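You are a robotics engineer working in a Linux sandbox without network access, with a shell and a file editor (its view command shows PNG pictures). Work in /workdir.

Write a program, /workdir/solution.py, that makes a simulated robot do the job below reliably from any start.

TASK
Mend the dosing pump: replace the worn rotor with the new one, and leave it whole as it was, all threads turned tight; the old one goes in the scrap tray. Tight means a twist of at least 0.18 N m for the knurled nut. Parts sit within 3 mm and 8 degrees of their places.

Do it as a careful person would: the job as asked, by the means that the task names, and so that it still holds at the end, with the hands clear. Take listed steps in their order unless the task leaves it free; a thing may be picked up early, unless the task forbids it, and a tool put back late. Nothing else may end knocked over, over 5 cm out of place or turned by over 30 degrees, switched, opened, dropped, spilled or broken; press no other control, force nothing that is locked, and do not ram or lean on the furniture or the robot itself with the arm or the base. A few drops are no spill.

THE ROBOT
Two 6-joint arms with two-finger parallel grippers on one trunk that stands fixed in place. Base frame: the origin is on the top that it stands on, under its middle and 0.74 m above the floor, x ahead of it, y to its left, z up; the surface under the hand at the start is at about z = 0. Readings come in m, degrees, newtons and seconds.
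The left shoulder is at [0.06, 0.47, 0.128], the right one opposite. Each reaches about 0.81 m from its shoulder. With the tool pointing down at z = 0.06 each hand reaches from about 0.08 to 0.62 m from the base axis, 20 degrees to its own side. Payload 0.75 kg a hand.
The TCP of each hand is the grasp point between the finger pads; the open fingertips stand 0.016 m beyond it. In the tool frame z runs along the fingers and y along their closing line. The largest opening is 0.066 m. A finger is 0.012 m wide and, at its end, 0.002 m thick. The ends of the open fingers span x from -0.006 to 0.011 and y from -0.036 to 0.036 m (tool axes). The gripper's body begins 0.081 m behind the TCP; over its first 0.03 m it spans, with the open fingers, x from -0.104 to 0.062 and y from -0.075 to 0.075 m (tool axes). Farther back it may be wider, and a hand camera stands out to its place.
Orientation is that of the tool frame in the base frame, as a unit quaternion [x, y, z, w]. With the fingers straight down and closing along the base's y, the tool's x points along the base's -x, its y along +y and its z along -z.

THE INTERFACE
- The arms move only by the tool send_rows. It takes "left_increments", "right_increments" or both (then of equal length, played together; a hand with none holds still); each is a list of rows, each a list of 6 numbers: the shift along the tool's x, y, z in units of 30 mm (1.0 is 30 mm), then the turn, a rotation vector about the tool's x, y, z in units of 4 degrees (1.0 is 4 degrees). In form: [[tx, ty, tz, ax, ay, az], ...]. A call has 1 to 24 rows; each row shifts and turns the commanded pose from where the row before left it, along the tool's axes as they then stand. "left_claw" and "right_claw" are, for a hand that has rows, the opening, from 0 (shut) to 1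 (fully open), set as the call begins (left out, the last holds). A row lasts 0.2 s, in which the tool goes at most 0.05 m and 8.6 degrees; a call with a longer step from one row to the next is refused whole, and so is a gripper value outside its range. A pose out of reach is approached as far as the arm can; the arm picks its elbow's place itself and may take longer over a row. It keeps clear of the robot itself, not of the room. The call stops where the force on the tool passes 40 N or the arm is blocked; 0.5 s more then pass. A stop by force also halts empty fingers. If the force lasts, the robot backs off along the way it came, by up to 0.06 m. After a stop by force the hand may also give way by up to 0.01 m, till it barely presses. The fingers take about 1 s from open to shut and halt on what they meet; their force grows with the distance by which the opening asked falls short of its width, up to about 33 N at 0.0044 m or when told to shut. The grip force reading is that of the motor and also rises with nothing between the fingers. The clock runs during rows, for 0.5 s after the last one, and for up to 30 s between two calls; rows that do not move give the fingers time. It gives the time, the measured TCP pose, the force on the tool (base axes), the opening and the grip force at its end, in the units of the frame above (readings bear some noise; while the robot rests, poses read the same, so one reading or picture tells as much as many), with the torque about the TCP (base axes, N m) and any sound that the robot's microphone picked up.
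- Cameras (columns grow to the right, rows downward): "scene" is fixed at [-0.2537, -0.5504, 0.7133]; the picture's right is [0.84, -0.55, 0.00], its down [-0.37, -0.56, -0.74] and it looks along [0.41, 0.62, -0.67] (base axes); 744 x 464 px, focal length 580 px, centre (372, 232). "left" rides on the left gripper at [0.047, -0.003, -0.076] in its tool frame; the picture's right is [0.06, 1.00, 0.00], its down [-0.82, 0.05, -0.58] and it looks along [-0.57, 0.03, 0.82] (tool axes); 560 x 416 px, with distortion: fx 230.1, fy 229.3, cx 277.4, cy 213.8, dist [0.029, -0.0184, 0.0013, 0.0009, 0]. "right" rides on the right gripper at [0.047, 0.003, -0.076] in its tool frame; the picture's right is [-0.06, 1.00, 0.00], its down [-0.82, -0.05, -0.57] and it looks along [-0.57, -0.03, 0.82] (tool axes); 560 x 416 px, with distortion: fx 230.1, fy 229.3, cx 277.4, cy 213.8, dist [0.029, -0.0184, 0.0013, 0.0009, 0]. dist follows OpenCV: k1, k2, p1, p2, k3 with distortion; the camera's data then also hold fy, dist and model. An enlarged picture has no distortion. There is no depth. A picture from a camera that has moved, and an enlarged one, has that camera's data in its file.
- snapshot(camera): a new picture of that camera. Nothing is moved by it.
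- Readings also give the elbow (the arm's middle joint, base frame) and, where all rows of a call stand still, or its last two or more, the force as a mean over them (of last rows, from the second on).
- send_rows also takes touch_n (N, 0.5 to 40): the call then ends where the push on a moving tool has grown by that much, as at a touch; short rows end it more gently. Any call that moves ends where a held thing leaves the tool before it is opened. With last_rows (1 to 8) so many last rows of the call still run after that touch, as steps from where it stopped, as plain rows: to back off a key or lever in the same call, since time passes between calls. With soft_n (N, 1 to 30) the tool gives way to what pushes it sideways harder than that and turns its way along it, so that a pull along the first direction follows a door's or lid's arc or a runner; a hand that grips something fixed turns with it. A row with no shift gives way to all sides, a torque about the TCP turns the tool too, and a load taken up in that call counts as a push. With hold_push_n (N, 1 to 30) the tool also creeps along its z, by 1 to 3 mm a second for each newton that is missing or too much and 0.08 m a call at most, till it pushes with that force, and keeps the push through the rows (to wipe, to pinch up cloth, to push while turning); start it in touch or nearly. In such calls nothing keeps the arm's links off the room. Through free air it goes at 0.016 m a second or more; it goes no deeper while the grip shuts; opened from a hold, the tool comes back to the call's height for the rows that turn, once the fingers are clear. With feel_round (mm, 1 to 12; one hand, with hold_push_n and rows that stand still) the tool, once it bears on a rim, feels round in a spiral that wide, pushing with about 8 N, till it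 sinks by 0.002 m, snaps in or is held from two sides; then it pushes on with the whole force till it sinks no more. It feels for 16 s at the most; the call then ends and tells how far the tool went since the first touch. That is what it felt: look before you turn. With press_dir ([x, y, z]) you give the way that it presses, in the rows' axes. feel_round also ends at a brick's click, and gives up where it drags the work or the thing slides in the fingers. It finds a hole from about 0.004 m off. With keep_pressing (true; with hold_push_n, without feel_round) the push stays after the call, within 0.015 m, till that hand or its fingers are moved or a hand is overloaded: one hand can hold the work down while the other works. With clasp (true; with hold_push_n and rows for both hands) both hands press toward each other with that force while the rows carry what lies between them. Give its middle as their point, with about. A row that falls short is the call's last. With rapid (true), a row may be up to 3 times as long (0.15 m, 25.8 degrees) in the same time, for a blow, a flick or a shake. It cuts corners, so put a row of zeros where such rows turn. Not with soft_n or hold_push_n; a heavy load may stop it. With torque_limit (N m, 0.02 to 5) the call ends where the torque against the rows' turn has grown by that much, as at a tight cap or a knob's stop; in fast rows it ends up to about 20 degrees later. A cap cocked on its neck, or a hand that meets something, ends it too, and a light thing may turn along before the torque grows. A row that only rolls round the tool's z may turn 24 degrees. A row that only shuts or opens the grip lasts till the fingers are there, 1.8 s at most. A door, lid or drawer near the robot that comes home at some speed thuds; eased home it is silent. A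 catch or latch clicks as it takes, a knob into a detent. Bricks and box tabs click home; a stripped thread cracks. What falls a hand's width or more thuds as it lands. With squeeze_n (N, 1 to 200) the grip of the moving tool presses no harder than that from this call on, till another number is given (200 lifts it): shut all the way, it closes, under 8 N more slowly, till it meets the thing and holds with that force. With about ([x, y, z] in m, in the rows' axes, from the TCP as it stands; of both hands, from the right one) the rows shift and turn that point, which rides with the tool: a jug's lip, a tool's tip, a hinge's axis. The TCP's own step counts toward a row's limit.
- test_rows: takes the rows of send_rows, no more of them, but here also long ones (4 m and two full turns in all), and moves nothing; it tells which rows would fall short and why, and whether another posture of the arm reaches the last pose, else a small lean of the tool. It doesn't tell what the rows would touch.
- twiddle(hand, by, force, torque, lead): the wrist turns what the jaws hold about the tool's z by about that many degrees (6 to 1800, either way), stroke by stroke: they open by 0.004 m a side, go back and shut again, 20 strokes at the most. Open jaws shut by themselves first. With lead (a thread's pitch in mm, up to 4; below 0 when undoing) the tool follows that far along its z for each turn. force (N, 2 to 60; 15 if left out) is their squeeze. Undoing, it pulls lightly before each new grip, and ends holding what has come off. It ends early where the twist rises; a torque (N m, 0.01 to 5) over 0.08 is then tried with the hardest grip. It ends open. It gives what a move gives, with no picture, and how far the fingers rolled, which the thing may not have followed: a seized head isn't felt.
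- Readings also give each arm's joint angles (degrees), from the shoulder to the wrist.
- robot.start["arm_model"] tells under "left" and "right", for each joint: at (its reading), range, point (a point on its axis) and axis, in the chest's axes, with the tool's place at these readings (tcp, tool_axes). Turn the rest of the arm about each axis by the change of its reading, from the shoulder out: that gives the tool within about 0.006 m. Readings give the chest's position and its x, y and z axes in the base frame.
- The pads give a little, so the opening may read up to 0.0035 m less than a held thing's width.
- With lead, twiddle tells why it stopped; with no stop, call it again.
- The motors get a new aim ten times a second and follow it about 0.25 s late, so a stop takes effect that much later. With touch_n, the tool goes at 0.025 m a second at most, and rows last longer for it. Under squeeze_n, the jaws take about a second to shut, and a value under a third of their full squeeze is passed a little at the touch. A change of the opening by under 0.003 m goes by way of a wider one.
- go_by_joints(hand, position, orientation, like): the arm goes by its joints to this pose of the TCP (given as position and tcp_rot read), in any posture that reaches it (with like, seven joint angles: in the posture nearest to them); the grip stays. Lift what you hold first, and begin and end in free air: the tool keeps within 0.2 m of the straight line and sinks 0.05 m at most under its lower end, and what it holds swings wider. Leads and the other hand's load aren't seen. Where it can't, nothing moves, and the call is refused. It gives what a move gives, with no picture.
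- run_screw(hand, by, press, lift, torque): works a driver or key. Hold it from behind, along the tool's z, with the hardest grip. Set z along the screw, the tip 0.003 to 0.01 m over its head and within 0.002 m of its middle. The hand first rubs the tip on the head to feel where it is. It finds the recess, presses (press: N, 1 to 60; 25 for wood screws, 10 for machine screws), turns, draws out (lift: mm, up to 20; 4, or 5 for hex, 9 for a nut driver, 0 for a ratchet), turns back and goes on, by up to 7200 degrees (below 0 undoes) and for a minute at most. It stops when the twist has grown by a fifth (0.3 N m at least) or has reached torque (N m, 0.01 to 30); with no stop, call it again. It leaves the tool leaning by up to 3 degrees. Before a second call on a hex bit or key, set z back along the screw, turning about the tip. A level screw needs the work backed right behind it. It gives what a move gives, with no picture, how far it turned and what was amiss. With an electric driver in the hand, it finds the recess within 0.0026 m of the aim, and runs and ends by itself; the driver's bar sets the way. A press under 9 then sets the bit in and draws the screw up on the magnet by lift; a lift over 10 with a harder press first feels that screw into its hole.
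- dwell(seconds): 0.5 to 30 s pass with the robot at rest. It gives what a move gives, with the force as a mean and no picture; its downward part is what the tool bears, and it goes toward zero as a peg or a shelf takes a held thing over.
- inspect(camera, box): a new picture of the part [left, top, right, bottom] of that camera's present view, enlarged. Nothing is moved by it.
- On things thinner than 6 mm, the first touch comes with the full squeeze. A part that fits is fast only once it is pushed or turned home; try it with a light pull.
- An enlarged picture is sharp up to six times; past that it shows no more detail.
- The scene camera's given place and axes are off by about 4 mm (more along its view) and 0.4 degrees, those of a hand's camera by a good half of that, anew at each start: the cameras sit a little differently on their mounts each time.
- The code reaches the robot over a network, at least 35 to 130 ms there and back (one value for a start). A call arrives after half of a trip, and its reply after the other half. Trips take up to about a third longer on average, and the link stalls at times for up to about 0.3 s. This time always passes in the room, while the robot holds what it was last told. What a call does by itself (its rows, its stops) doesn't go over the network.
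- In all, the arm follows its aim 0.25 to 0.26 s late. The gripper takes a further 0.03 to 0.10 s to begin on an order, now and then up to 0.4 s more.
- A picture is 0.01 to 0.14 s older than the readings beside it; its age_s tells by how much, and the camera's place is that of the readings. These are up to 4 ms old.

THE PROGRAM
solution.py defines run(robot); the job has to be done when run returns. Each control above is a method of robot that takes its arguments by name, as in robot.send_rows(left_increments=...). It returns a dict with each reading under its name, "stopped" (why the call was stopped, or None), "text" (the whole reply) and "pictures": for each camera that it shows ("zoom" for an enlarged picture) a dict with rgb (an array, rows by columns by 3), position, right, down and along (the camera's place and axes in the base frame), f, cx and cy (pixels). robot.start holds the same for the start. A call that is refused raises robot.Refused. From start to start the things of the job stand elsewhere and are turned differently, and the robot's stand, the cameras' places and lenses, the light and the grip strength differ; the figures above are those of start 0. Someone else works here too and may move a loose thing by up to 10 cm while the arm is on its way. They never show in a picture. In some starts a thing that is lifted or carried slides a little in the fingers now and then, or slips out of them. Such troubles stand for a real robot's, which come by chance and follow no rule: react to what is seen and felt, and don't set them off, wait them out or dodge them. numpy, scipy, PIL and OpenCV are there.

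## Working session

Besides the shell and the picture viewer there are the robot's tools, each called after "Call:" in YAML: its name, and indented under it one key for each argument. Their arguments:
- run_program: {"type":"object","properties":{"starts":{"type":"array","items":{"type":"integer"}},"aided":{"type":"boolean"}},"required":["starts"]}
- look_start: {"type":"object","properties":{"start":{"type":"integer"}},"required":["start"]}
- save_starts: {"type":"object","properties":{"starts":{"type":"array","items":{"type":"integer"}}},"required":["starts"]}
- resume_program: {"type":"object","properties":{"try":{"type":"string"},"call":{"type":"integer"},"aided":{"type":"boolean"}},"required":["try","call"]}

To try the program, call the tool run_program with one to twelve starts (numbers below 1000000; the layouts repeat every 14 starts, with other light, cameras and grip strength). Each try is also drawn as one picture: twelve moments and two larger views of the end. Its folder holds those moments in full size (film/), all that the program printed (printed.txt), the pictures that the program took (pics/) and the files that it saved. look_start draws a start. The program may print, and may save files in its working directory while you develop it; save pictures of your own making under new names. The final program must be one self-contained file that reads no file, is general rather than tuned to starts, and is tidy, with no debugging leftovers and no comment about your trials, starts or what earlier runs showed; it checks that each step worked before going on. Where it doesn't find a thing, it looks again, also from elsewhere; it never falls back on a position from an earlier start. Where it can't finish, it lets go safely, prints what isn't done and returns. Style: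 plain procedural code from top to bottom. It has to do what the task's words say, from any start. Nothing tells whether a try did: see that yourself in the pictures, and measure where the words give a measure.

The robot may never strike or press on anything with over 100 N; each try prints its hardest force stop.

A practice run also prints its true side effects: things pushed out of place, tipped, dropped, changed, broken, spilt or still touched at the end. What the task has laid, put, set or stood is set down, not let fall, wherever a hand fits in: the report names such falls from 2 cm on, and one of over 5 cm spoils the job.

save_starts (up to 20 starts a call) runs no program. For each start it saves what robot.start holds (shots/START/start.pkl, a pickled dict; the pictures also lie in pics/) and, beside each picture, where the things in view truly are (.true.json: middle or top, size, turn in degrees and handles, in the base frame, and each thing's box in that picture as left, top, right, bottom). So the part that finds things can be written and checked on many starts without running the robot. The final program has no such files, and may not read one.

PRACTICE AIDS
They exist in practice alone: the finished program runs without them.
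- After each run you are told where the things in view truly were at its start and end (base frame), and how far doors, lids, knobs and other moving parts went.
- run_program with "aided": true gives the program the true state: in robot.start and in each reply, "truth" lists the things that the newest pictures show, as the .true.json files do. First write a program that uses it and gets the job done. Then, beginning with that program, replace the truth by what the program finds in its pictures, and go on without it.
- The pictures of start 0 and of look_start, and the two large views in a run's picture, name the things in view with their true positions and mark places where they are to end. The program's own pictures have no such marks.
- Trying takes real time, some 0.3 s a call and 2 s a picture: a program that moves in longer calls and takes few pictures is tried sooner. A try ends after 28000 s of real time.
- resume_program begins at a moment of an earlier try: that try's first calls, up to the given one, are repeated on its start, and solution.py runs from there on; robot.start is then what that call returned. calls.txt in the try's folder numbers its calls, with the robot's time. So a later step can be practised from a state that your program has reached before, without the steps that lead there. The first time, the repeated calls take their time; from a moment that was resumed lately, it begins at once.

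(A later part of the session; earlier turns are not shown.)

```bash
cd /workdir/dev; cat p4_*.py
```

```text
# ---------------------------------------------------------------- finding things

def look(cell, hand, points, thing=None, margin=12):
    """An enlarged picture of these points from a hand's camera, or with no hand from the scene camera.

    It comes with the solids that may hide the thing looked for.
    """
    lens = cell.scene if hand is None else Record(**{**vars(hand.lens), 'pose': hand.pose @ hand.mount})
    uv = pixels(lens, points).clip(0, lens.size)
    half = lens.size / 2 * np.clip(((np.ptp(uv, axis=0) + 2 * margin) / lens.size).max(), 1 / 5, 1)
    middle = ((uv.min(0) + uv.max(0)) / 2).clip(half, lens.size - half)
    reply = cell.robot.inspect(camera='scene' if hand is None else hand.name,
                               box=[int(round(v)) for v in (*(middle - half), *(middle + half))])
    pic = prepared(reply['pictures']['zoom'], lens.pose)
    pic.hiders = fixed_solids(cell) + [s for t in known(cell, [thing]) for s in placed(t.shape.opaque, pose_of(t))]
    for arm in cell.hands:
        pic.hiders += placed(own_solids(arm.opening), arm.pose) if arm is hand else arm_solids(arm)
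    return pic


def measure_scene(cell):
    """Set the scene camera's place right by the foot of the robot's own trunk."""
    pic = look(cell, None, TRUNK_FOOT.corners, margin=25)
    pic.hiders = [s for hand in cell.hands for s in arm_solids(hand)]
    found = search(pic, TRUNK_FOOT, [at()], 35, spread(10, 0.1, 0.1, 0.1))
    if found.score > 0.5 and found.share > 0.5:
        cell.scene.pose = at(*-found.pose[:2, 3]) @ cell.scene.pose


def measure_mount(hand):
    """Find where the camera sits on the hand from the outline of the fingers."""
    fingers = finger_corners(hand.opening, 30)
    shape = model(loops=[corners[list(edge)] for corners in fingers for edge in ((0, 1), (1, 2), (0, 4), (2, 6))])
    pic = look(hand.cell, hand, apply(hand.pose, np.vstack(finger_corners(hand.opening, 15))), margin=15)
    pic.hiders = []
    found = search(pic, shape, [hand.pose @ at(z=z) for z in (0, -5, -2.5, 2.5, 5)], 8, spread(4, 4, 0.15, 0.25))
    if found.score > 0.6:
        hand.mount = inv(found.pose) @ pic.pose
    return found.score > 0.6


def measure_hand(hand, nudged=0.05):
    """Correct the hand's error, and the place of a pump that may have been nudged so far, from a picture of the pump.

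    The unknowns are the hand's nine errors and a passing tilt of the tool that is not kept.
    Gives whether the pump was found, or None if too little of it is in view to tell.
    """
    pump, tool, first = hand.cell.pump, hand.pose, hand.measured_at is None
    drift = np.radians(0.06) + (0 if first else 0.004 * np.abs(hand.q - hand.measured_at))
    doubt = np.pad(hand.doubt, (0, 3)) + np.diag(np.r_[drift * np.ones(6), [0.5] * 3, np.radians([0.35] * 3)] ** 2)
    slope = np.c_[forward(hand, hand.q + hand.error[:6])[1], np.eye(6)]
    slope[:3] += np.cross(slope[3:].T, pump.pose[:3, 3] - tool[:3, 3]).T
    slope = -np.kron(np.eye(2), pump.pose[:3, :3].T) @ slope
    own, pump_doubt = slope @ doubt @ slope.T, spread(nudged, 0, 0, nudged)
    pic = look(hand.cell, hand, corners_of(pump), pump, 40 if first else 8)
    if first:
        guesses = [pump.pose @ at(z=70) @ tipped(a, b) @ at(z=-70, yaw=yaw)
                   for a in (-5, -2, 2, 5) for b in (-5, -2, 2, 5) for yaw in (-6, -2, 2, 6)]
        found = search(pic, pump.shape, guesses, 45, spread(12, 12, 3, 3), keep=8)
        turned = search(pic, pump.shape, [found.pose @ at(yaw=180)], 2, spread(12, 12, 3, 3), keep=1)
        if turned.score > found.score + 0.01 and all(arm.measured_at is None for arm in hand.cell.hands):
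            pump.pose, found = pump.pose @ at(yaw=180), turned
            slope = np.kron(np.eye(2), at(yaw=180)[:3, :3]) @ slope
            own = slope @ doubt @ slope.T
    elif outline(pic, pump.shape, pump.pose)[2] < 0.3:
        return None
    else:
        found = search(pic, pump.shape, [pump.pose @ at(yaw=nudged * k) for k in (0, -1, 1)], 7 + 2 * nudged, own + pump_doubt, 2)
    if found.score < 0.42:
        return False
    slid = pump_doubt @ inv(own + pump_doubt) @ untwist(inv(pump.pose) @ found.pose)
    pump.pose = pump.pose @ at(slid[0], slid[1], 0, np.degrees(slid[5]))
    error, change = hand.error, np.zeros(12)
    for _ in range(4):
        miss = untwist(inv(pump.pose) @ hand.pose @ inv(tool) @ found.pose) - slope[:, 9:] @ change[9:]
        change += doubt @ slope.T @ np.linalg.solve(own, miss)
        hand.error = error + change[:9]
        hand.pose = tool_pose(hand, hand.q)
    gain = doubt @ slope.T @ inv(own + pump_doubt)
    hand.doubt = (doubt - gain @ (own + pump_doubt - found.doubt) @ gain.T)[:9, :9]
    hand.measured_at = hand.q
    return True


def measure_at_pump(hand, nudged=0.5):
    if measure_hand(hand, nudged) is False and measure_hand(hand, 7) is False:
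        hand.cell.pump.lost = True
        raise Trouble('the pump is not where it was')


def calibrate(hand):
    """Before its first work, a hand looks at its own fingers and at the pump."""
    if hand.measured_at is not None:
        return
    pump, side, mounted = hand.cell.pump, np.sign(hand.foot[1, 3]), False
    set_claw(hand, FULL_OPENING)
    for x, y in ((-10, 0), (-10, 50), (-10, 100), (30, 70), (-10, 140), (20, 180)):
        view = at(max(pump.pose[0, 3] + x, 110), pump.pose[1, 3] + side * y, 215) @ DOWN
        if gap(view, hand.foot) < 505:
            travel(hand, view)
            mounted = mounted or measure_mount(hand)
            if mounted and measure_hand(hand):
                return
    pump.lost = True
    raise Trouble(f'the {hand.name} hand does not see the pump')


def nearest_hand(cell, pose):
    return min(cell.hands, key=lambda hand: gap(hand.foot, pose))


def lookouts(cell, middle, reach):
    """Yields the cameras (a hand, or None for the scene camera) as the hands go to places to look from."""
    yield None
    for x, y, yaw in ((0, 0.2, 0), (0, -0.2, 0), (0, 0.6, 0), (0, -0.6, 0), (0.3, 0.4, -45), (0.3, -0.4, 45), (-0.3, 0, 0)):
        spot = middle[:2] + reach * np.array([x, y])
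        view = at(max(spot[0], 110 if abs(spot[1]) < 150 else 40), spot[1], 300 if reach > 200 else 200, yaw) @ DOWN
        hand = nearest_hand(cell, view)
        if posture(hand, view) is not None and clearance(obstacles(cell, [hand.part]), view, FULL_OPENING, 12) > 0:
            if cell.pump.pose is not None and not cell.pump.lost:
                calibrate(hand)
            travel(hand, view)
            yield hand
            yield None


def unspun(part, pose, like_this):
    """The pose of a round part, turned back about its own axis to where it was."""
    return pose @ at(yaw=-yaw_of(inv(like_this) @ pose)) if part.round else pose


def fit_near(cell, hand, thing, place, reach):
    """Fit a thing that rests near a place in an enlarged picture. A lost part may have toppled."""
    doubt = spread(20, 20, 4, 5) if hand is not None and hand.measured_at is None else spread(10, 3, 0.6, 5)
    may_lie = thing.lost and thing.topples
    pic = look(cell, hand, apply(place, thing.shape.corners), thing, 50 if may_lie else reach)
    turns = range(0, 180, 10) if may_lie and not thing.round else thing.turns
    finds = [search(pic, thing.shape, [place @ at(yaw=yaw) for yaw in turns], reach, doubt, keep=4)]
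    for quarters in (1, 2) if may_lie else ():
        rest = resting(thing, quarters)
        guesses = [place @ at(yaw=yaw) @ rest for yaw in range(0, 360, 10)]
        finds.append(search(pic, thing.shape, guesses, 2 * reach, spread(10, 3, 8 if quarters == 1 else 1, 8, rest), keep=6))
        finds[-1].pose = unspun(thing, finds[-1].pose, finds[-1].guess)
    return max(finds, key=merit)


def find(cell, thing, middle=(110, 0), reach=450, looks=15):
    """Look for a thing that rests on the bench or in a tray, till it is found. Gives whether it was."""
    middle = np.r_[middle, TRAY_FLOOR / 2 if thing.grips else 0]
    space = middle + block(reach, reach, [0, thing.shape.corners[:, 2].max()])
    for _, hand in zip(range(looks), lookouts(cell, middle, reach)):
        if hand is None and thing.lost and thing.topples and reach < 200:
            continue
        pic = look(cell, hand, space, thing)
        tint = tint_map(pic, thing)
        finds = [fit_near(cell, hand, thing, place, 3 * thing.step) for place in likely_places(pic, tint, thing, middle, reach)]
        finds = [found for found in finds
                 if found.score > thing.enough and found.share > 0.4 and has_tint(pic, tint, thing, found.pose)]
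        if finds:
            best = max(finds, key=merit)
            if hand is not None and hand.measured_at is None:
                travel(hand, hand.parking)
                truer = fit_near(cell, None, thing, levelled(best.pose, 0), 32)
                best = truer if truer.score > 0.8 * thing.enough and truer.share > 0.3 else best
            floor = floor_at(cell, best.pose) if thing.grips else 0
            set_pose(thing, best.pose if tilt_of(best.pose) > 45 else levelled(best.pose, floor), None)
            return True
    return False


def floor_at(cell, pose):
    """The height of what a part at this place stands on."""
    return TRAY_FLOOR if any(tray.pose is not None and in_tray(tray, pose) for tray in (cell.scrap, cell.spares)) else 0


def in_tray(tray, pose):
    return np.abs((inv(tray.pose) @ pose)[:2, 3]).max() < tray.shape.corners.max()


def sight(hand, part, reach, doubt):
    """The pose at which a hand's camera sees a part that is about where it was thought to be, or None."""
    pose = pose_of(part)
    turns = part.turns if reach > 5 or part.round else [0]
    guesses = [pose @ at(yaw=yaw) for yaw in turns]
    found = search(look(hand.cell, hand, corners_of(part), part, 15 + 2 * reach), part.shape, guesses, reach, doubt)
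    return unspun(part, found.pose, pose) if found.score > part.enough else None


def seated(cell, part):
    return (part.on is cell.pump and gap(part.pose, part.seat) < 2.5 and part.pose[2, 3] < part.seat[2, 3] + 2.5
            and tilt_of(part.pose) < 5)


def see_on_pump(hand, part, reach, doubt):
    """Gives whether a part shows about its place on the pump, and notes its pose if it sits askew."""
    measure_at_pump(hand, 1.5)
    pose, expected = sight(hand, part, reach, doubt), part.pose
    if pose is not None:
        set_pose(part, pose, hand.cell.pump)
        if seated(hand.cell, part):
            part.pose = expected
    return pose is not None


def find_at_seat(cell, part):
    """Look whether a lost part lies at its seat on the pump."""
    height = np.clip(pose_of(part)[2, 3], NUT_SEAT, NUT_FREE - 1) if part.round else part.seat[2, 3]
    part.on, part.pose = cell.pump, levelled(part.seat, height)
    hand = nearest_hand(cell, pose_of(part))
    calibrate(hand)
    set_claw(hand, FULL_OPENING)
    travel(hand, at(*pose_of(part)[:2, 3], height + 85) @ DOWN)
    return see_on_pump(hand, part, 4, spread(1, 2, 2, 3)) or see_on_pump(hand, part, 12, spread(5, 9, 10, 12))


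def find_pump_again(cell):
    """Look for the pump by its edges alone, since its nuts may be off."""
    pump = cell.pump
    for hand in lookouts(cell, pump.pose[:3, 3], 140):
        pic = look(cell, hand, surroundings(pump.shape, pump.pose, 100), pump)
        guesses = [pump.pose @ at(yaw=yaw) for yaw in sorted(range(-52, 53, 4), key=abs)]
        rough = search(pic, pump.shape, guesses, 110, spread(10, 3, 0.6, 4), keep=8)
        found = fit_near(cell, hand, pump, levelled(rough.pose, 0), 20)
        if found.score > pump.enough and found.share > 0.4:
            pump.pose = levelled(found.pose, 0) @ at(yaw=180 * ((inv(pump.pose) @ found.pose)[0, 0] < 0))
            return True
    return False


def find_again(cell, thing):
    """Look for a lost thing: at its seat if it was lost there, round the place where it was, then all over the bench."""
    last, was = pose_of(thing), (thing.on, thing.pose)
    try:
        if thing is cell.pump:
            found = find_pump_again(cell)
        else:
            found = last[2, 3] > 50 and gap(last, cell.pump.pose @ thing.seat) < 30 and find_at_seat(cell, thing)
            if not found:
                thing.on = thing.pose = None
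                found = find(cell, thing, last[:2, 3], 140) or find(cell, thing)
        if not found:
            raise Trouble(f'the {thing.name} is not to be seen')
        thing.lost = False
    finally:
        if thing.lost:
            thing.on, thing.pose = was


def survey(cell):
    for hand in cell.hands:
        if move(hand, hand.parking):
            raise Trouble(f'the {hand.name} hand was stopped on its way')
    measure_scene(cell)
    for thing, needed in ((cell.leaflet, False), (cell.pump, True), (cell.spares, False), (cell.scrap, True), (cell.new, True)):
        if not find(cell, thing, looks=15 if needed else 5) and needed:
            raise Trouble(f'the {thing.name} is not to be seen')
```

```bash
cd /workdir/dev; cat p5_*.py p6_*.py
```

```text
# ---------------------------------------------------------------- planning

def ease(hand, pose, grip, solids):
    """The room to spare, up to 10 mm, if this hand holds a part at this pose; below 0 if it cannot."""
    tool = pose @ grip.pose
    if tool[2, 2] > -0.5 or abs(tool[2, 1]) > 0.25 or gap(tool @ at(z=-150), hand.foot) > 560:
        return -np.inf
    spare = min(clearance(solids, tool, grip.open, 1), 10)
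    q = posture(hand, tool) if spare > 0 else None
    if q is None or posture(hand, raised(tool, max(tool[2, 3] + 50, 150)), q) is None:
        return -np.inf
    swing, bend, turn = np.degrees(np.abs(q[3:]))
    joints = forward(hand, q + hand.error[:6])[2]
    if turn > WRIST_RANGE or swing > 70 or bend < 25 or room(solids, np.linspace(joints[2], joints[4], 9)).min() < 40:
        return -np.inf
    return spare * (1 - turn / 1000)


def best_hold(hand, part, pose, grip, solids):
    """Of the poses that look alike, the one at which the part is easiest to hold with this grip, and that ease."""
    if pose[2, 3] > 50 and grip.lean:
        return -np.inf, pose
    alike = [pose @ at(yaw=yaw) for yaw in range(0, 360, part.symmetry)]
    return max(((ease(hand, p, grip, solids), p) for p in alike), key=lambda hold: hold[0])


def in_the_way(cell, part, pose):
    return obstacles(cell, [part, cell.pump] if pose[2, 3] > 50 else [part])


def ways_to_hold(cell, part):
    """The hands and grips that can take the part where it is, or the one that holds it, the best first."""
    for hand in cell.hands:
        if hand.part is part:
            return [Record(hand=hand, grip=Record(**{**vars(hand.grip), 'pose': inv(part.pose)}))]
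    ways, solids = [], in_the_way(cell, part, pose_of(part))
    for hand in cell.hands:
        for grip in part.grips:
            spare, pose = best_hold(hand, part, pose_of(part), grip, solids)
            cost = 5 * grip.rank - spare + gap(hand.foot, pose) / 50 + tilt_of(pose @ grip.pose @ DOWN) / 10
            if spare > 0:
                ways.append(Record(hand=hand, grip=grip, start=pose, cost=cost))
    return sorted(ways, key=lambda way: way.cost)


def plan(cell, part, ways, goals, spare=0):
    """The first goal to which one of these ways brings the part, and that way; or None."""
    solids = in_the_way(cell, part, goals[0]) if goals else None
    for goal in goals:
        for way in ways:
            room_left, pose = best_hold(way.hand, part, goal, way.grip, solids)
            if room_left > spare:
                return way, pose
    return None


def free_spots(cell, part, near, quarters=0):
    """Poses with room for the part to rest, in the spares tray or on the bench between the known things, the best first."""
    ground = [corners_of(t) for t in known(cell, cell.parts)] + [apply(hand.foot, ARM_FOOT) for hand in cell.hands]
    bench = ConvexHull(np.vstack(ground)[:, :2]).equations
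    solids = obstacles(cell, [part]) + planes_of([corners_of(cell.scrap)])
    if part.round and cell.cover.on is cell.pump and cell.worn.on is cell.pump:
        for kept in free_spots(cell, cell.cover, cell.pump.pose)[:1]:
            solids += placed(cell.cover.shape.bulk, kept)
    tall = obstacles(cell, [cell.pump, *cell.parts]) + placed(planes_of([block(60, 40, [0, 120])]), cell.pump.pose)
    rest = resting(part, quarters)
    plan_view = apply(rest, part.shape.corners)[:, :2]
    base = filled([*plan_view.min(0), 3], [*plan_view.max(0), 3], 19)

    def inland(points):
        return -(points[:, :2] @ bench[:, :2].T + bench[:, 2]).max(1)

    def free(points):
        return np.minimum(room(solids, points), inland(points))

    spots = near[:3, 3] * [1, 1, 0] + grid(360, 10)
    spots = spots[free(spots + [0, 0, 3]) > plan_view.max(0).min() + 5]
    strain = np.min([np.abs(norm(spots - hand.foot[:3, 3], axis=1) - 350).clip(130) + max(gap(hand.foot, near), 480)
                     for hand in cell.hands], axis=0)
    ample = (room(tall, spots + [0, 0, 105]).clip(0, 120) + inland(spots).clip(0, 100)
             + spots[:, 0].clip(None, 60) + norm(spots, axis=1).clip(0, 190))
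    costs = norm(spots - near[:3, 3], axis=1) / 15 + (strain - ample) / 4
    yaws = [yaw_of(cell.pump.pose) + turn for turn in range(0, 360 if quarters == 1 else part.symmetry, 30)]
    if part is cell.cover and cell.spares.pose is not None:
        yaws += [yaw_of(cell.spares.pose), yaw_of(cell.spares.pose) + 90]
    scored = []
    for yaw in yaws:
        spare = free((apply(at(yaw=yaw), base) + spots[:, None]).reshape(-1, 3)).reshape(len(spots), len(base)).min(1)
        cost = np.where(spare > 5, costs - spare.clip(None, 26) - 6 * spare.clip(None, 12), np.inf)
        while len(scored) < 400 * (yaws.index(yaw) + 1) / len(yaws) and np.isfinite(cost).any():
            spot = spots[cost.argmin()]
            scored.append((cost.min(), at(*spot[:2], floor_at(cell, at(*spot)), yaw) @ rest))
            cost[norm(spots - spot, axis=1) < 25] = np.inf
    return [pose for _, pose in sorted(scored, key=lambda entry: entry[0])]


# ---------------------------------------------------------------- handling

def check_grasp(hand):
    """See how the part lies in the fingers, in which it may have slid."""
    for reach, doubt in ((3, spread(1.5, 1.5, 3, 3)), (10, spread(4, 5, 10, 10))):
        pose = sight(hand, hand.part, reach, doubt)
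        if pose is not None:
            return set_pose(hand.part, pose, hand)


def see_resting(hand, part, reach):
    """See where a part rests on the bench or in a tray."""
    lies = toppled(part) == 1
    pose = sight(hand, part, reach, spread(reach / 3, 1 + reach / 7, 6 if lies else 0.5, reach / 2 + 4 * lies, part.pose))
    if pose is None:
        part.lost = True
        raise Trouble(f'the {part.name} is not where it was')
    part.pose = pose if toppled(part) else levelled(pose)


def take(part, way):
    """Take a part and lift it clear, unless the hand has it already."""
    hand, grip = way.hand, way.grip
    if hand.part is part:
        return
    fitted = part.on is hand.cell.pump
    set_pose(part, way.start, part.on)
    calibrate(hand)
    set_claw(hand, grip.open)
    for height, reach in ((55, 14), (22, 4), (0, 3)):
        goal = at(z=height) @ pose_of(part) @ grip.pose
        if height > 50:
            travel(hand, goal)
        elif move(hand, goal, step=6):
            raise Trouble(f'the hand met something on its way to the {part.name}')
        else:
            settle(hand, goal, 1.2 if height else 0.8)
        if fitted:
            measure_at_pump(hand)
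        else:
            if height > 50:
                measure_hand(hand)
            see_resting(hand, part, reach)
    settle(hand, pose_of(part) @ grip.pose, 1.2, 2)
    set_claw(hand, 0, LIGHT_SQUEEZE if fitted and part.round else FULL_SQUEEZE)
    if abs(hand.opening - grip.width) > 4:
        part.lost = True
        raise Trouble(f'the fingers did not get hold of the {part.name}')
    hand.part, hand.grip = part, grip
    set_pose(part, pose_of(part), hand)
    if move(hand, at(z=28) @ hand.pose, step=3.5) and hand.part is part:
        release(hand).lost = True
        raise Trouble(f'the {part.name} does not come away')
    set_claw(hand, 0)
    check_grasp(hand)


def release(hand, on=None):
    part = let_go(hand, on)
    set_claw(hand, hand.grip.open - 4)
    return part


def put_down(hand, goal):
    """Lower the held part till it rests, and let go of it."""
    part = hand.part

    def height():
        return pose_of(part)[2, 3] - goal[2, 3]

    travel(hand, at(z=28) @ goal @ inv(part.pose))
    measure_hand(hand)
    check_grasp(hand)
    settle(hand, at(z=12) @ goal @ inv(part.pose), 1.5, 3)
    for _ in range(5):
        before = height()
        touched = move(hand, at(z=-8) @ goal @ inv(part.pose), step=1, touch_n=8)
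        if not touched or height() < -3 or (before - height() < 1.5 and height() < 7):
            break
    if height() > 7:
        move(hand, at(z=30) @ hand.pose, step=6)
        hand.cell.taken.append(goal)
        raise Trouble(f'the {part.name} met something as it was set down')
    release(hand)
    part.pose = at(*(part.pose - goal)[:3, 3]) @ goal
    move(hand, at(z=40) @ hand.pose, step=6)
    see_resting(hand, part, 10 if toppled(part) else 5)


def insert(hand, seat, top):
    """Bring the held part down over a shaft or studs of this height, to its seat on the pump."""
    part, pump = hand.part, hand.cell.pump

    def goal(z):
        return pump.pose @ levelled(seat, z) @ inv(part.pose)

    def height():
        return pose_of(part)[2, 3]

    travel(hand, goal(top + 25))
    measure_at_pump(hand)
    for _ in range(5):
        move(hand, goal(top + 8), step=6)
        measure_at_pump(hand)
        check_grasp(hand)
        settle(hand, goal(top + 2.5), 0.7)
        move(hand, goal(top - 3.5), step=1.5)
        for _ in range(6):
            if height() > top - 2.2:
                move(hand, goal(height() - 0.5))
        if height() > top - 2.2:
            continue
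        for _ in range(3):
            move(hand, goal(seat[2, 3] - 0.5), step=1.5)
            if height() < seat[2, 3] + 1:
                break
        check_grasp(hand)
        if height() < seat[2, 3] + 2.5:
            release(hand, pump)
            part.pose = seat
            move(hand, at(z=25) @ hand.pose, step=6)
            return check_seated(hand, part)
    raise Trouble(f'the {part.name} does not go into its place')


def check_seated(hand, part):
    if not (see_on_pump(hand, part, 3, spread(1, 1.5, 2, 3)) and seated(hand.cell, part)):
        part.lost = True
        raise Trouble(f'the {part.name} does not sit in its place')


def bring(cell, part, goals):
    """Take the part for the first of these goals that can be reached, and give the hand and that goal.

    If no hand and grip suit both places, the part is first set down at a place between.
    """
    goals = [goal for goal in goals if goal[2, 3] > 50 or all(gap(goal, spot) > 20 for spot in cell.taken)]
    for _ in range(3):
        ways = ways_to_hold(cell, part)
        direct = plan(cell, part, ways, goals)
        if direct is not None:
            take(part, direct[0])
            return direct[0].hand, direct[1]
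        onward = [Record(hand=hand, grip=grip) for hand in cell.hands for grip in part.grips]
        onward = [way for way in onward if plan(cell, part, [way], goals, 2)]
        spots = free_spots(cell, part, at(cell.pump.pose[0, 3]), toppled(part))
        relays = (plan(cell, part, ways, [spot]) for spot in spots
                  if all(gap(spot, other) > 20 for other in cell.taken) and plan(cell, part, onward, [spot], 2))
        relay = next(filter(None, relays), None)
        if relay is None:
            break
        take(part, relay[0])
        put_down(relay[0].hand, relay[1])
    raise Trouble(f'no hand can take the {part.name} to its place')


# ---------------------------------------------------------------- turning the nuts

STROKE_OPENING = 36


def on_nut(hand, nut, yaw, above=0):
    return at(*(pose_of(nut) @ nut.grips[0].pose)[:3, 3] + [0, 0, above], yaw) @ DOWN


def go_to_nut(cell, nut, sense):
    """Put a hand round a nut. Gives it with the wrist angles at which its strokes begin and end."""
    hand = nearest_hand(cell, pose_of(nut))
    calibrate(hand)
    middle, solids = bearing(hand, pose_of(nut)), obstacles(cell, [part for part in cell.parts if part.on is cell.pump])
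    runs = [[]]
    for angle in range(-WRIST_RANGE + 5, WRIST_RANGE, 10):
        if clearance(solids, on_nut(hand, nut, middle - angle), STROKE_OPENING, 1) > 8:
            runs[-1].append(angle)
        else:
            runs.append([])
    run = max(runs, key=len)
    if len(run) < 6:
        raise Trouble('there is no room to turn a nut')
    first, last = (run[0], run[-1])[::sense]
    set_claw(hand, STROKE_OPENING + 4)
    if gap(hand.pose, pose_of(nut)) < 10:
        roll(hand, first - wrist_angle(hand))
    else:
        travel(hand, on_nut(hand, nut, middle - first, 40))
    measure_at_pump(hand)
    settle(hand, on_nut(hand, nut, yaw_of(hand.pose), 22), 1.2)
    if move(hand, on_nut(hand, nut, yaw_of(hand.pose)), step=5):
        raise Trouble('the hand met something on its way to a nut')
    return hand, first, last


def centre_on(hand, nut, angle):
    """With the fingers open, turn the wrist to this angle and set the tool on the nut's axis."""
    if abs(angle - wrist_angle(hand)) > 10:
        roll(hand, angle - wrist_angle(hand), STROKE_OPENING)
    measure_at_pump(hand, 1)
    settle(hand, on_nut(hand, nut, yaw_of(hand.pose)))


def stroke(hand, nut, degrees, squeeze=None):
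    """Turn the nut, after gripping it if a squeeze is given, and keep count of its height."""
    turned = roll(hand, degrees, None if squeeze is None else 0, squeeze)
    if abs(hand.opening - nut.grips[0].width) > 4:
        raise Trouble('the fingers lost hold of a nut')
    nut.pose = levelled(nut.seat, np.clip(nut.pose[2, 3] - turned / 360 * PITCH, NUT_SEAT, NUT_FREE))
    return abs(turned) / 360


def see_height(hand, nut):
    pose = sight(hand, nut, 3, spread(0.4, 2, 0.5, 3))
    if pose is None:
        nut.lost = True
        raise Trouble('a nut does not show on its stud')
    nut.pose = levelled(nut.seat, np.clip(pose[2, 3], NUT_SEAT, NUT_FREE))
    return pose[2, 3]


def unscrew(cell, nut):
    hand, first, last = go_to_nut(cell, nut, -1)
    for _ in range(3):
        turns = (NUT_FREE - nut.pose[2, 3]) / PITCH + 0.6
        while turns > 0:
            centre_on(hand, nut, first)
            turns -= max(stroke(hand, nut, last - wrist_angle(hand), FULL_SQUEEZE if nut.pose[2, 3] < NUT_SEAT + 0.3 else 10), 0.1)
        centre_on(hand, nut, (first + last) / 2)
        if see_height(hand, nut) > NUT_FREE - 1.2:
            nut.pose = nut.seat
            return
    raise Trouble('a nut does not come up')


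def tighten(cell, nut):
    """Spin the nut down in long strokes, then turn on in short steps till the wrist feels it tight."""
    hand, first, last = go_to_nut(cell, nut, 1)
    idle = []
    while nut.pose[2, 3] > NUT_SEAT + 0.8:
        centre_on(hand, nut, first)
        stroke(hand, nut, min(last - wrist_angle(hand), (nut.pose[2, 3] - NUT_SEAT - 0.7) / PITCH * 360), LIGHT_SQUEEZE)
        idle.append(hand.twist)
    idle, turns = np.clip(np.median(idle or [0.05]), -0.05, 0.15), 0
    while turns < 3.5:
        centre_on(hand, nut, first)
        turns += stroke(hand, nut, 10, FULL_SQUEEZE)
        while wrist_angle(hand) < last - 20 and hand.twist - idle < 0.3:
            turns += max(stroke(hand, nut, 26 if hand.twist - idle < 0.08 else 8), 0.01)
        if hand.twist - idle >= 0.3:
            set_claw(hand, STROKE_OPENING)
            move(hand, at(z=25) @ hand.pose, step=6)
            nut.pose = levelled(nut.seat, NUT_SEAT)
            return check_seated(hand, nut)
    raise Trouble('a nut does not get tight')


# ---------------------------------------------------------------- the job

def set_aside(cell, part):
    if part.on is cell.pump and part.round and part.pose[2, 3] < NUT_FREE - 0.01:
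        unscrew(cell, part)
    if part.on is not None:
        put_down(*bring(cell, part, free_spots(cell, part, pose_of(part), toppled(part))))


def scrap(cell, part):
    tray = cell.scrap

    def spots():
        return [tray.pose @ at(x, y, TRAY_FLOOR, yaw) @ resting(part, toppled(part))
                for x, y in ((0, 0), (25, 0), (-25, 0), (0, 25), (0, -25)) for yaw in (0, 90, 180, 270)]

    if part.on is None and in_tray(tray, part.pose):
        return
    hand, goal = bring(cell, part, spots())
    travel(hand, at(z=70) @ goal @ inv(part.pose))
    if sight(hand, tray, 15, spread(5, 3, 0.5, 4)) is None:
        tray.lost = True
        find_again(cell, tray)
        hand, goal = bring(cell, part, spots())
    put_down(hand, goal)


def mount(cell, part, top):
    """Put a part on its seat. If it has toppled, it is first set right, a quarter turn at a time."""
    if seated(cell, part):
        return
    for _ in range(2):
        if toppled(part):
            put_down(*bring(cell, part, free_spots(cell, part, pose_of(part), toppled(part) - 1)))
    hand, goal = bring(cell, part, [cell.pump.pose @ part.seat])
    insert(hand, inv(cell.pump.pose) @ goal, top)


def fasten(cell, nut):
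    mount(cell, nut, STUD_TOP)
    tighten(cell, nut)


def park(cell):
    """Set down what the hands hold, and take them clear of the work."""
    for hand in cell.hands:
        if hand.part is not None:
            put_down(*bring(cell, hand.part, free_spots(cell, hand.part, hand.pose, toppled(hand.part))))
    for hand in cell.hands:
        travel(hand, hand.parking)


def finish(cell):
    """Park, and see that the worn rotor is still in the scrap tray."""
    scrap(cell, cell.worn)
    park(cell)
    pic = look(cell, None, corners_of(cell.scrap), cell.worn)
    found = search(pic, cell.worn.shape, [pose_of(cell.worn)], 15, spread(8, 3, 2, 5))
    if found.share > 0.6 and found.score < 0.25:
        cell.worn.lost = True
        find_again(cell, cell.worn)
        scrap(cell, cell.worn)
        park(cell)


def get_clear(cell):
    """Open the hands that hold nothing, and lift both above the work."""
    for hand in cell.hands:
        if hand.pose[2, 3] < 155:
            if hand.part is None:
                set_claw(hand, max(hand.opening + 6, STROKE_OPENING))
            move(hand, raised(hand.pose, min(hand.pose[2, 3] + 90, 160)), step=6)


def persist(cell, step, *details):
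    """Do a step. After a trouble, get clear, look again for whatever is lost and do it anew. Gives the last trouble."""
    for tries in range(5):
        try:
            if tries:
                get_clear(cell)
            for thing in cell.things:
                if thing.lost:
                    find_again(cell, thing)
            return step(cell, *details)
        except (Trouble, cell.robot.Refused) as error:
            trouble = error
    return trouble


def run(robot):
    cell = Record(robot=robot, taken=[])
    cell.scene = prepared(robot.start['pictures']['scene'], camera_pose(robot.start['pictures']['scene']))
    cell.hands = [new_hand(cell, name) for name in ('left', 'right')]
    list_things(cell)
    steps = [('find the things', survey),
             ('take the first nut off', set_aside, cell.nuts[0]),
             ('take the second nut off', set_aside, cell.nuts[1]),
             ('take the cover off', set_aside, cell.cover),
             ('put the worn rotor in the scrap tray', scrap, cell.worn),
             ('fit the new rotor', mount, cell.new, SHAFT_TOP),
             ('fit the cover', mount, cell.cover, STUD_TOP),
             ('fit and tighten the first nut', fasten, cell.nuts[0]),
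             ('fit and tighten the second nut', fasten, cell.nuts[1]),
             ('get clear and check the scrap tray', finish)]
    for done, (_, step, *details) in enumerate(steps):
        trouble = persist(cell, step, *details)
        if trouble:
            for thing in cell.things:
                thing.lost = False
            persist(cell, get_clear)
            persist(cell, park)
            print(f'Stopped because {trouble}. Not done:', '; '.join(entry[0] for entry in steps[done:]))
            return
```

```bash
cd /workdir/dev; cat dbg.py mock.py build.sh lg.sh lib.py sub.py
```

```text
# ---------------------------------------------------------------- DEV ONLY
import pickle, time, os, sys, traceback
np.set_printoptions(precision=1, suppress=True, linewidth=200)
D = Record(calls=0, n=0, reply=None, t0=time.time(), depth=0, log=open('log.txt', 'w'), last={}, step=0, resume=None, first=0, stop=99, cell=None, pics=0, piccall=0, clock=0)
TRUE = {'pump': 'dosing pump', 'leaflet': 'dosing pump leaflet', 'cover': 'pump cover', 'nut': 'knurled nut'}
def log(*a): print(f'#{D.calls} {D.clock:.0f}s', ' ' * D.depth, *a, file=D.log, flush=True)
def say(*a): log(*a); print(f'#{D.calls} {D.clock:.0f}s', *a, flush=True)
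def fmt(T): return 'None' if T is None else f'[{T[0,3]:.1f} {T[1,3]:.1f} {T[2,3]:.1f} y{yaw_of(T):.1f} t{min(tilt_of(T),180-tilt_of(T)):.1f}]'
def note_truth(r):
    for name in {t['name'] for t in r.get('truth') or []}:
        now = [t for t in r['truth'] if t['name'] == name and 'centre' in t]
        for t in now:
            old = D.last.setdefault(name, [])
            k = min(range(len(old)), key=lambda k: norm(np.subtract(old[k]['centre'], t['centre'])), default=None)
            d = 9 if k is None else norm(np.subtract(old[k]['centre'], t['centre']))
            if len(old) < len(now) and d > 0.01: old.append(t); continue
            if name in ('dosing pump', 'dosing pump leaflet', 'scrap tray', 'spares tray') and (d > 0.0025 or abs(t['yaw'] - old[k]['yaw']) > 2):
                say('TRUTH MOVED', name, old[k]['centre'], old[k]['yaw'], '->', t['centre'], t['yaw'])
            old[k] = t
def off(thing, pose=None):
    pose = pose_of(thing) if pose is None else pose
    now = [t for t in D.reply.get('truth') or [] if t['name'] == TRUE.get(thing.name, thing.name) and 'centre' in t]
    if not now or pose is None: return ''
    c = apply(pose, np.array([0, 0, thing.shape.corners[:, 2].max() / 2]))
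    t = min(now, key=lambda t: norm(np.array(t['centre']) * 1000 - c)); s = thing.symmetry if thing.name != 'pump' else 360
    return f'off{c - np.array(t["centre"]) * 1000} {(yaw_of(pose) - t["yaw"] + s / 2) % s - s / 2:.0f}' + (f' TRUE TILT {t["tilt"]}' if t['tilt'] > 2 else '')
class Spy:
    def __init__(s, robot): s.r = robot; s.start = robot.start; s.Refused = robot.Refused; D.reply = robot.start; note_truth(robot.start)
    def __getattr__(s, name):
        def f(**k):
            try: r = getattr(s.r, name)(**k)
            except s.Refused as e: say('REFUSED', name, str(e)[:300]); raise
            D.calls += 1; D.reply = r; D.clock = r.get("clock", D.clock)
            if r.get('pictures'): note_truth(r); D.pics += 1; D.piccall = D.calls
            extra = [l[:200] for l in r['text'].split('\n') if l and not l.startswith(('left_', 'right_', 'chest', 'clock', 'left joints', 'right joints', 'stops so far'))]
            if name == 'send_rows':
                h = 'left' if 'left_increments' in k else 'right'
                log('.', h[0], len(k[h + '_increments']), {a: round(b, 2) for a, b in k.items() if 'incr' not in a} or '', 'pos', np.array(r[h + '_position']) * 1000, 'q', np.array(r[h + '_joint angles']), 'F', np.array(r[h + '_wrist_force']),
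                    f"Mz {r[h + '_moment'][2]:.2f} o {r[h + '_opening'] * 1000:.1f}", [e for e in extra if not e.startswith('All ')] or '')
                if (r.get('stopped') and 'touch_n' not in k) or any('sound' in e.lower() or 'heard' in e.lower() for e in extra): say('STOP', h, [e[:110] for e in extra])
            return r
        return f
def overlay(pic, shape, pose, tag):
    im = (255 * (pic.rgb / 255) ** 0.8).astype(np.uint8).copy()
    for u in pixels(pic, outline(pic, shape, pose, 5)[0]).round().astype(int): im[u[1], u[0]] = (255, 0, 0); im[u[1], u[0] + 1] = (255, 0, 0)
    cv2.putText(im, f'{D.calls} {tag}', (4, 14), 0, 0.5, (0, 255, 0), 1)
    D.n += 1; os.makedirs('o', exist_ok=True); cv2.imwrite(f'o/{D.calls:04d}_{D.n:03d}.jpg', im[..., ::-1], [1, 88])
_search = search
def search(pic, shape, guesses, reach, doubt, keep=3):
    f = _search(pic, shape, guesses, reach, doubt, keep); D.found = f
    thing = min((t for t in D.cell.things if t.shape is shape), key=lambda t: gap(pose_of(t), f.pose) if (t.on or t).pose is not None else 50, default=None)
    name = thing.name if thing else 'foot' if shape is TRUNK_FOOT else 'fingers'
    overlay(pic, shape, f.pose, f'{name} {f.score:.2f}')
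    pickle.dump(dict(n=D.pics, call=D.piccall, name=name, pose=pic.pose, f=pic.f, centre=pic.centre, hiders=pic.hiders, guesses=guesses, reach=reach, doubt=doubt, keep=keep, found=vars(f), truth=D.reply.get('truth')), open(f'o/{D.calls:04d}_{D.n:03d}.pkl', 'wb'))
    d = untwist(inv(guesses[0]) @ f.pose)
    log(f'see {name} {f.score:.2f}/{f.share:.2f}', fmt(f.pose), 'moved', d[:3], np.degrees(d[3:]), off(thing, f.pose) if thing else '')
    return f
def brief(x):
    if isinstance(x, Record): return getattr(x, 'name', 'cell' if hasattr(x, 'robot') else fmt(getattr(x, 'pose', None)))
    if isinstance(x, np.ndarray): return fmt(x) if x.shape == (4, 4) else str(x) if x.size < 7 else '..'
    if isinstance(x, float): return f'{x:.2f}'
    if isinstance(x, (list, tuple)): return '(' + ' '.join(brief(y) for y in x[:4]) + ')'
    return '' if callable(x) else str(x)
def traced(name, after=None, before=True):
    f = globals().get(name)
    if f is None: return
    def g(*a, **k):
        if before: log('>', name, *[brief(x) for x in a if not hasattr(x, 'robot')])
        D.depth += 1
        try: r = f(*a, **k)
        finally: D.depth -= 1
        if after: log('<', name, after(r, *a))
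        return r
    g.__name__ = name; globals()[name] = g
for n in 'calibrate take put_down insert check_seated unscrew tighten travel take_stock find_again upright'.split(): traced(n)
traced('find', lambda r, cell, t, *a: f'{r} {fmt(t.pose)}')
traced('measure_hand', lambda r, h, *a: f'{r} err {np.degrees(h.error[:6])} {h.error[6:]} pump {fmt(h.cell.pump.pose)} {off(h.cell.pump)}', False)
traced('measure_mount', lambda r, h: f'{r} {h.mount[:3, 3]}', False)
traced('check_grasp', lambda r, h: f'grasp {untwist(h.part.pose @ h.grip.pose) * [1, 1, 1, 57.3, 57.3, 57.3]}', False)
traced('settle', lambda r, h, g, *a: f'miss {untwist(inv(g) @ h.pose) * [1, 1, 1, 57.3, 57.3, 57.3]}', False)
traced('move', lambda r, h, g, *a: f'{fmt(h.pose)} for {fmt(g)}' + (f' part {fmt(pose_of(h.part))}' if h.part else ''), False)
traced('stroke', lambda r, h, n, *a: f'{r * 360:.0f} deg z {n.pose[2, 3]:.2f} twist {h.twist:.2f} wrist {wrist_angle(h):.0f}', False)
traced('plan', lambda r, *a: brief(r) if r else None, False)
traced('go_to_nut', lambda r, *a: brief(r))
def save_state(cell):
    ref = lambda x: None if x is None else [k for k, t in enumerate(cell.things + cell.hands) if t is x][0]
    plain = lambda r: {k: v for k, v in vars(r).items() if isinstance(v, (np.ndarray, bool, int, float, type(None)))}
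    pickle.dump(([(plain(t), ref(t.on)) for t in cell.things], [(plain(h), ref(h.part), h.grip) for h in cell.hands], D.calls, D.step), open(f'ck{D.step}.pkl', 'wb'))
def load_state(cell, path):
    things, hands, D.calls, D.first = pickle.load(open(path, 'rb')); every = cell.things + cell.hands
    for t, (v, on) in zip(cell.things, things): vars(t).update(v); t.on = None if on is None else every[on]
    for h, (v, part, grip) in zip(cell.hands, hands): vars(h).update(v); h.part = None if part is None else every[part]; h.grip = grip; note(h, cell.robot.start)
_persist = persist
class Enough(BaseException): pass
def persist(cell, step, *details):
    D.cell = cell
    if D.step == 0 and D.resume: load_state(cell, D.resume)
    if D.step >= D.stop: raise Enough
    if D.step >= D.first:
        save_state(cell); say(f'STEP {D.step}', step.__name__, brief(details[0]) if details else '', f'real {time.time() - D.t0:.0f}')
        def watched(*a):
            try: return step(*a)
            except Trouble as e:
                say('TROUBLE', e, '@', ' '.join(f.name for f in traceback.extract_tb(e.__traceback__)[1:] if f.name != 'g'))
                if 'truth' in cell.robot.start:
                    r = cell.robot.snapshot(camera='scene'); log('TRUTH', [(t['name'], t['centre'], t['yaw'], t['tilt']) for t in r['truth'] if 'centre' in t])
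                raise
        _persist(cell, watched, *details)
    D.step += 1
_run = run
def run(robot):
    try: _run(Spy(robot))
    except Enough: pass
    say(f'END pics {D.pics} real {time.time() - D.t0:.0f}')
exec(open('lib.py').read())
import sys,traceback
class Mock:
    Refused=Exception
    def __init__(s,n):
        s.start=shot(n); s.r=dict(s.start); s.clock=0; s.calls=0; s.cell=None; s.slow=0; s.worst=(99,'')
    def send_rows(s,**k):
        name=[n for n in('left','right') if n+'_increments' in k][0]; hand=[h for h in s.cell.hands if h.name==name][0]
        rows=k[name+'_increments']; assert 1<=len(rows)<=24,len(rows)
        T=forward(hand,hand.q)[0]; q=hand.q
        for r in rows:
            r=np.array(r)*np.r_[[30]*3,[np.radians(4)]*3]
            assert norm(r[:3])<50 and (np.degrees(norm(r[3:]))<8.6 or norm(r[:5])==0 and np.degrees(abs(r[5]))<=24),r
            T=T@twist(r); q=solve(hand,T,q); assert q is not None
            c=room(fixed_solids(s.cell)+placed(s.cell.leaflet.shape.bulk,s.L['dosing pump leaflet']),apply(T,np.vstack(GRIPPER_BODY))).min()
            if c<s.worst[0]: s.worst=(round(c),fmt(T))
        s.clock+=.2*len(rows)+.6; s.calls+=1
        a=np.zeros(7); a[JOINTS]=np.degrees(q)
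        s.r.update({name+'_position':T[:3,3]/1000,name+'_tcp_rot':Rotation.from_matrix(T[:3,:3]).as_quat(),name+'_joint angles':a,'stopped':None})
        if name+'_claw' in k:
            o=k[name+'_claw']*66
            if o==0:
                p=min(known(s.cell)[4:],key=lambda p:norm((pose_of(p)@p.grips[0].pose)[:3,3]-T[:3,3])+(99 if p is s.cell.worn and s.cell.cover.on is s.cell.pump else 0))
                g=min(p.grips,key=lambda g:norm(untwist(inv(pose_of(p)@g.pose)@T)[3:])); o=g.width
            s.r[name+'_opening']=o/1000
        nut=min(s.cell.nuts,key=lambda n:gap(pose_of(n),T)) if s.cell.pump.pose is not None else None
        s.r[name+'_moment']=[0,0,0.5 if nut is not None and nut.on is s.cell.pump and nut.pose[2,3]<88.01 else 0.05]
        return dict(s.r)
def drive(hand,path,**o):
    for f in range(0,len(path),24): send(hand,rows_between(hand,[hand.q]+path[f:f+24]),**o); hand.aim=hand.q
    return False
_lt=list_things
def list_things(cell): cell.robot.cell=cell; _lt(cell)
def find(cell,t,*a):
    t.pose=cell.robot.L[{'pump':'dosing pump','leaflet':'dosing pump leaflet'}.get(t.name,t.name)]; return True
def measure_hand(hand,n=0): hand.measured_at=hand.q; return True
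def measure_mount(h): return True
def measure_scene(c): pass
def sight(hand,part,*a): return pose_of(part)
_bring=bring
def bring(cell,part,goals):
    t=time.time(); hand,goal=_bring(cell,part,goals)
    LOG.append(f"{part.name.split()[0]}:{hand.name[0]}r{hand.grip.rank}y{yaw_of(hand.pose):.0f}>({goal[0,3]:.0f},{goal[1,3]:.0f},{goal[2,3]:.0f})y{yaw_of(goal@inv(part.pose)):.0f}"+(f' T{time.time()-t:.0f}' if time.time()-t>6 else '')); return hand,goal
_put=put_down
def put_down(hand,goal):
    if sys._getframe(1).f_code.co_name=='bring': LOG.append(f'RELAY {hand.name[0]} {fmt(goal)}')
    EXTRA.append((apply(goal,hand.part.shape.corners),(0,160,0) if hand.name=='left' else (200,0,200))); _put(hand,goal)
_g=go_to_nut
def go_to_nut(*a):
    r=_g(*a)
    if a[2]<0: LOG.append(f'span{r[1]},{r[2]}')
    return r
_rel=release
def release(hand,on=None):
    p=_rel(hand,on); return p
for n in eval(sys.argv[1]):
    R=Mock(n); R.L=layout(n); LOG=[]; EXTRA=[]; t=time.time()
    try: run(R)
    except Exception as e: LOG.append(traceback.format_exc()[-500:] if not isinstance(e,Trouble) else 'TROUBLE '+str(e))
    print(n,f'{R.clock:.0f}s {R.calls}c real{time.time()-t:.0f} worst{R.worst}',' '.join(LOG),flush=True)
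    if len(sys.argv)>2:
        import map as M
        cv2.imwrite(f'/tmp/map{n}.png',cv2.resize(cv2.putText(M.mapim(R.L,EXTRA),str(n),(5,25),0,.9,(0,0,0),2),None,fx=.7,fy=.7,interpolation=cv2.INTER_AREA))
#!/bin/bash
cd /workdir/dev; cat p[0-9]_*.py "$@" > ../solution.py; python3 -m py_compile ../solution.py
#!/bin/bash
# lg.sh run from to [pattern-to-drop]
awk -F'[# ]' -v a=$2 -v b=$3 '$2>=a && $2<=b' /workdir/runs/$1/log.txt | grep -v "${4:- \. [lr] \|< move\|measure_hand}" | sed 's/  */ /g; s/\[ /[/g' | cut -c1-${W:-150}
import glob,json,pickle,time
for f in sorted(glob.glob('/workdir/dev/p[0-9]_*.py')): exec(compile(open(f).read(),f,'exec'))
np.set_printoptions(precision=2, suppress=True, linewidth=170)
STARTS=list(range(28))+[29,31,34,38,40,45]
def shot(s): return pickle.load(open(f'/workdir/shots/{s}/start.pkl','rb'))
def layout(s):
    out={}
    for k in STARTS:
        if k%14==s%14:
            for cam in ('scene','left','right'):
                for t in json.load(open(f'/workdir/shots/{k}/pics/000_{cam}.true.json'))['things']:
                    if 'centre' in t: out[t['name']]=at(t['centre'][0]*1000,t['centre'][1]*1000,t['foot_top_z'][0]*1000,t['yaw'])
    return out
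def draw(im,pic,shape,pose,col=(255,0,0),k=1):
    for a,b in pixels(pic,apply(pose,shape.ends)): cv2.line(im,tuple(((a+.5)*k).round().astype(int).tolist()),tuple(((b+.5)*k).round().astype(int).tolist()),col,1)
def fmt(T): return f'[{T[0,3]:.1f} {T[1,3]:.1f} {T[2,3]:.1f} yaw {yaw_of(T):.1f} tilt {min(tilt_of(T),180-tilt_of(T)):.1f}]'
_layout=layout
def layout(s):
    out=_layout(s); k=s%14
    if k==6: out['spares tray']=at(73,176,0,-94); out['scrap tray']=at(243,-354,0,-118)
    if k in(3,6,10,12): out['dosing pump leaflet']={3:at(-187,80,0,94),6:at(384,-10,0,-88),10:at(-179,10,0,90),12:at(-160,80,0,89)}[k]
    return out
PARKED=[3,6,8,9,10,15,23,26]
def parked(s,cam):
    d=pickle.load(open(f'/workdir/runs/022_start{s}/parked.pkl','rb')); p=d[cam]; pic=prepared(p,camera_pose(p))
    if cam!='scene': pic.hiders=placed(model(hiders=finger_corners(66,75,3)),d[cam+'_tool'])
    return pic
def saved(path):
    """a search saved by dbg.py -> (pic, dict)"""
    import os
    from PIL import Image
    d=pickle.load(open(path,'rb')); run=os.path.dirname(os.path.dirname(os.path.abspath(path)))
    fs=sorted((f for f in glob.glob(run+'/pics/*.png') if not os.path.basename(f).startswith('000')),key=lambda f:int(os.path.basename(f).split('_')[0]))
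    rgb=np.array(Image.open(fs[d['n']-1]).convert('RGB'))
    pic=prepared(dict(rgb=rgb,f=d['f'],cx=d['centre'][0]+.5,cy=d['centre'][1]+.5),d['pose']); pic.hiders=d['hiders']
    return pic,d
def sub(f,a,b,n=1):
    s=open('/workdir/dev/'+f).read(); assert s.count(a)>=1,(f,a); assert n is None or s.count(a)==n,(f,a,s.count(a)); open('/workdir/dev/'+f,'w').write(s.replace(a,b))
def between(f,a,b,new):
    s=open('/workdir/dev/'+f).read(); i=s.index(a); j=s.index(b,i) if b else len(s); open('/workdir/dev/'+f,'w').write(s[:i]+new+s[j:])
```

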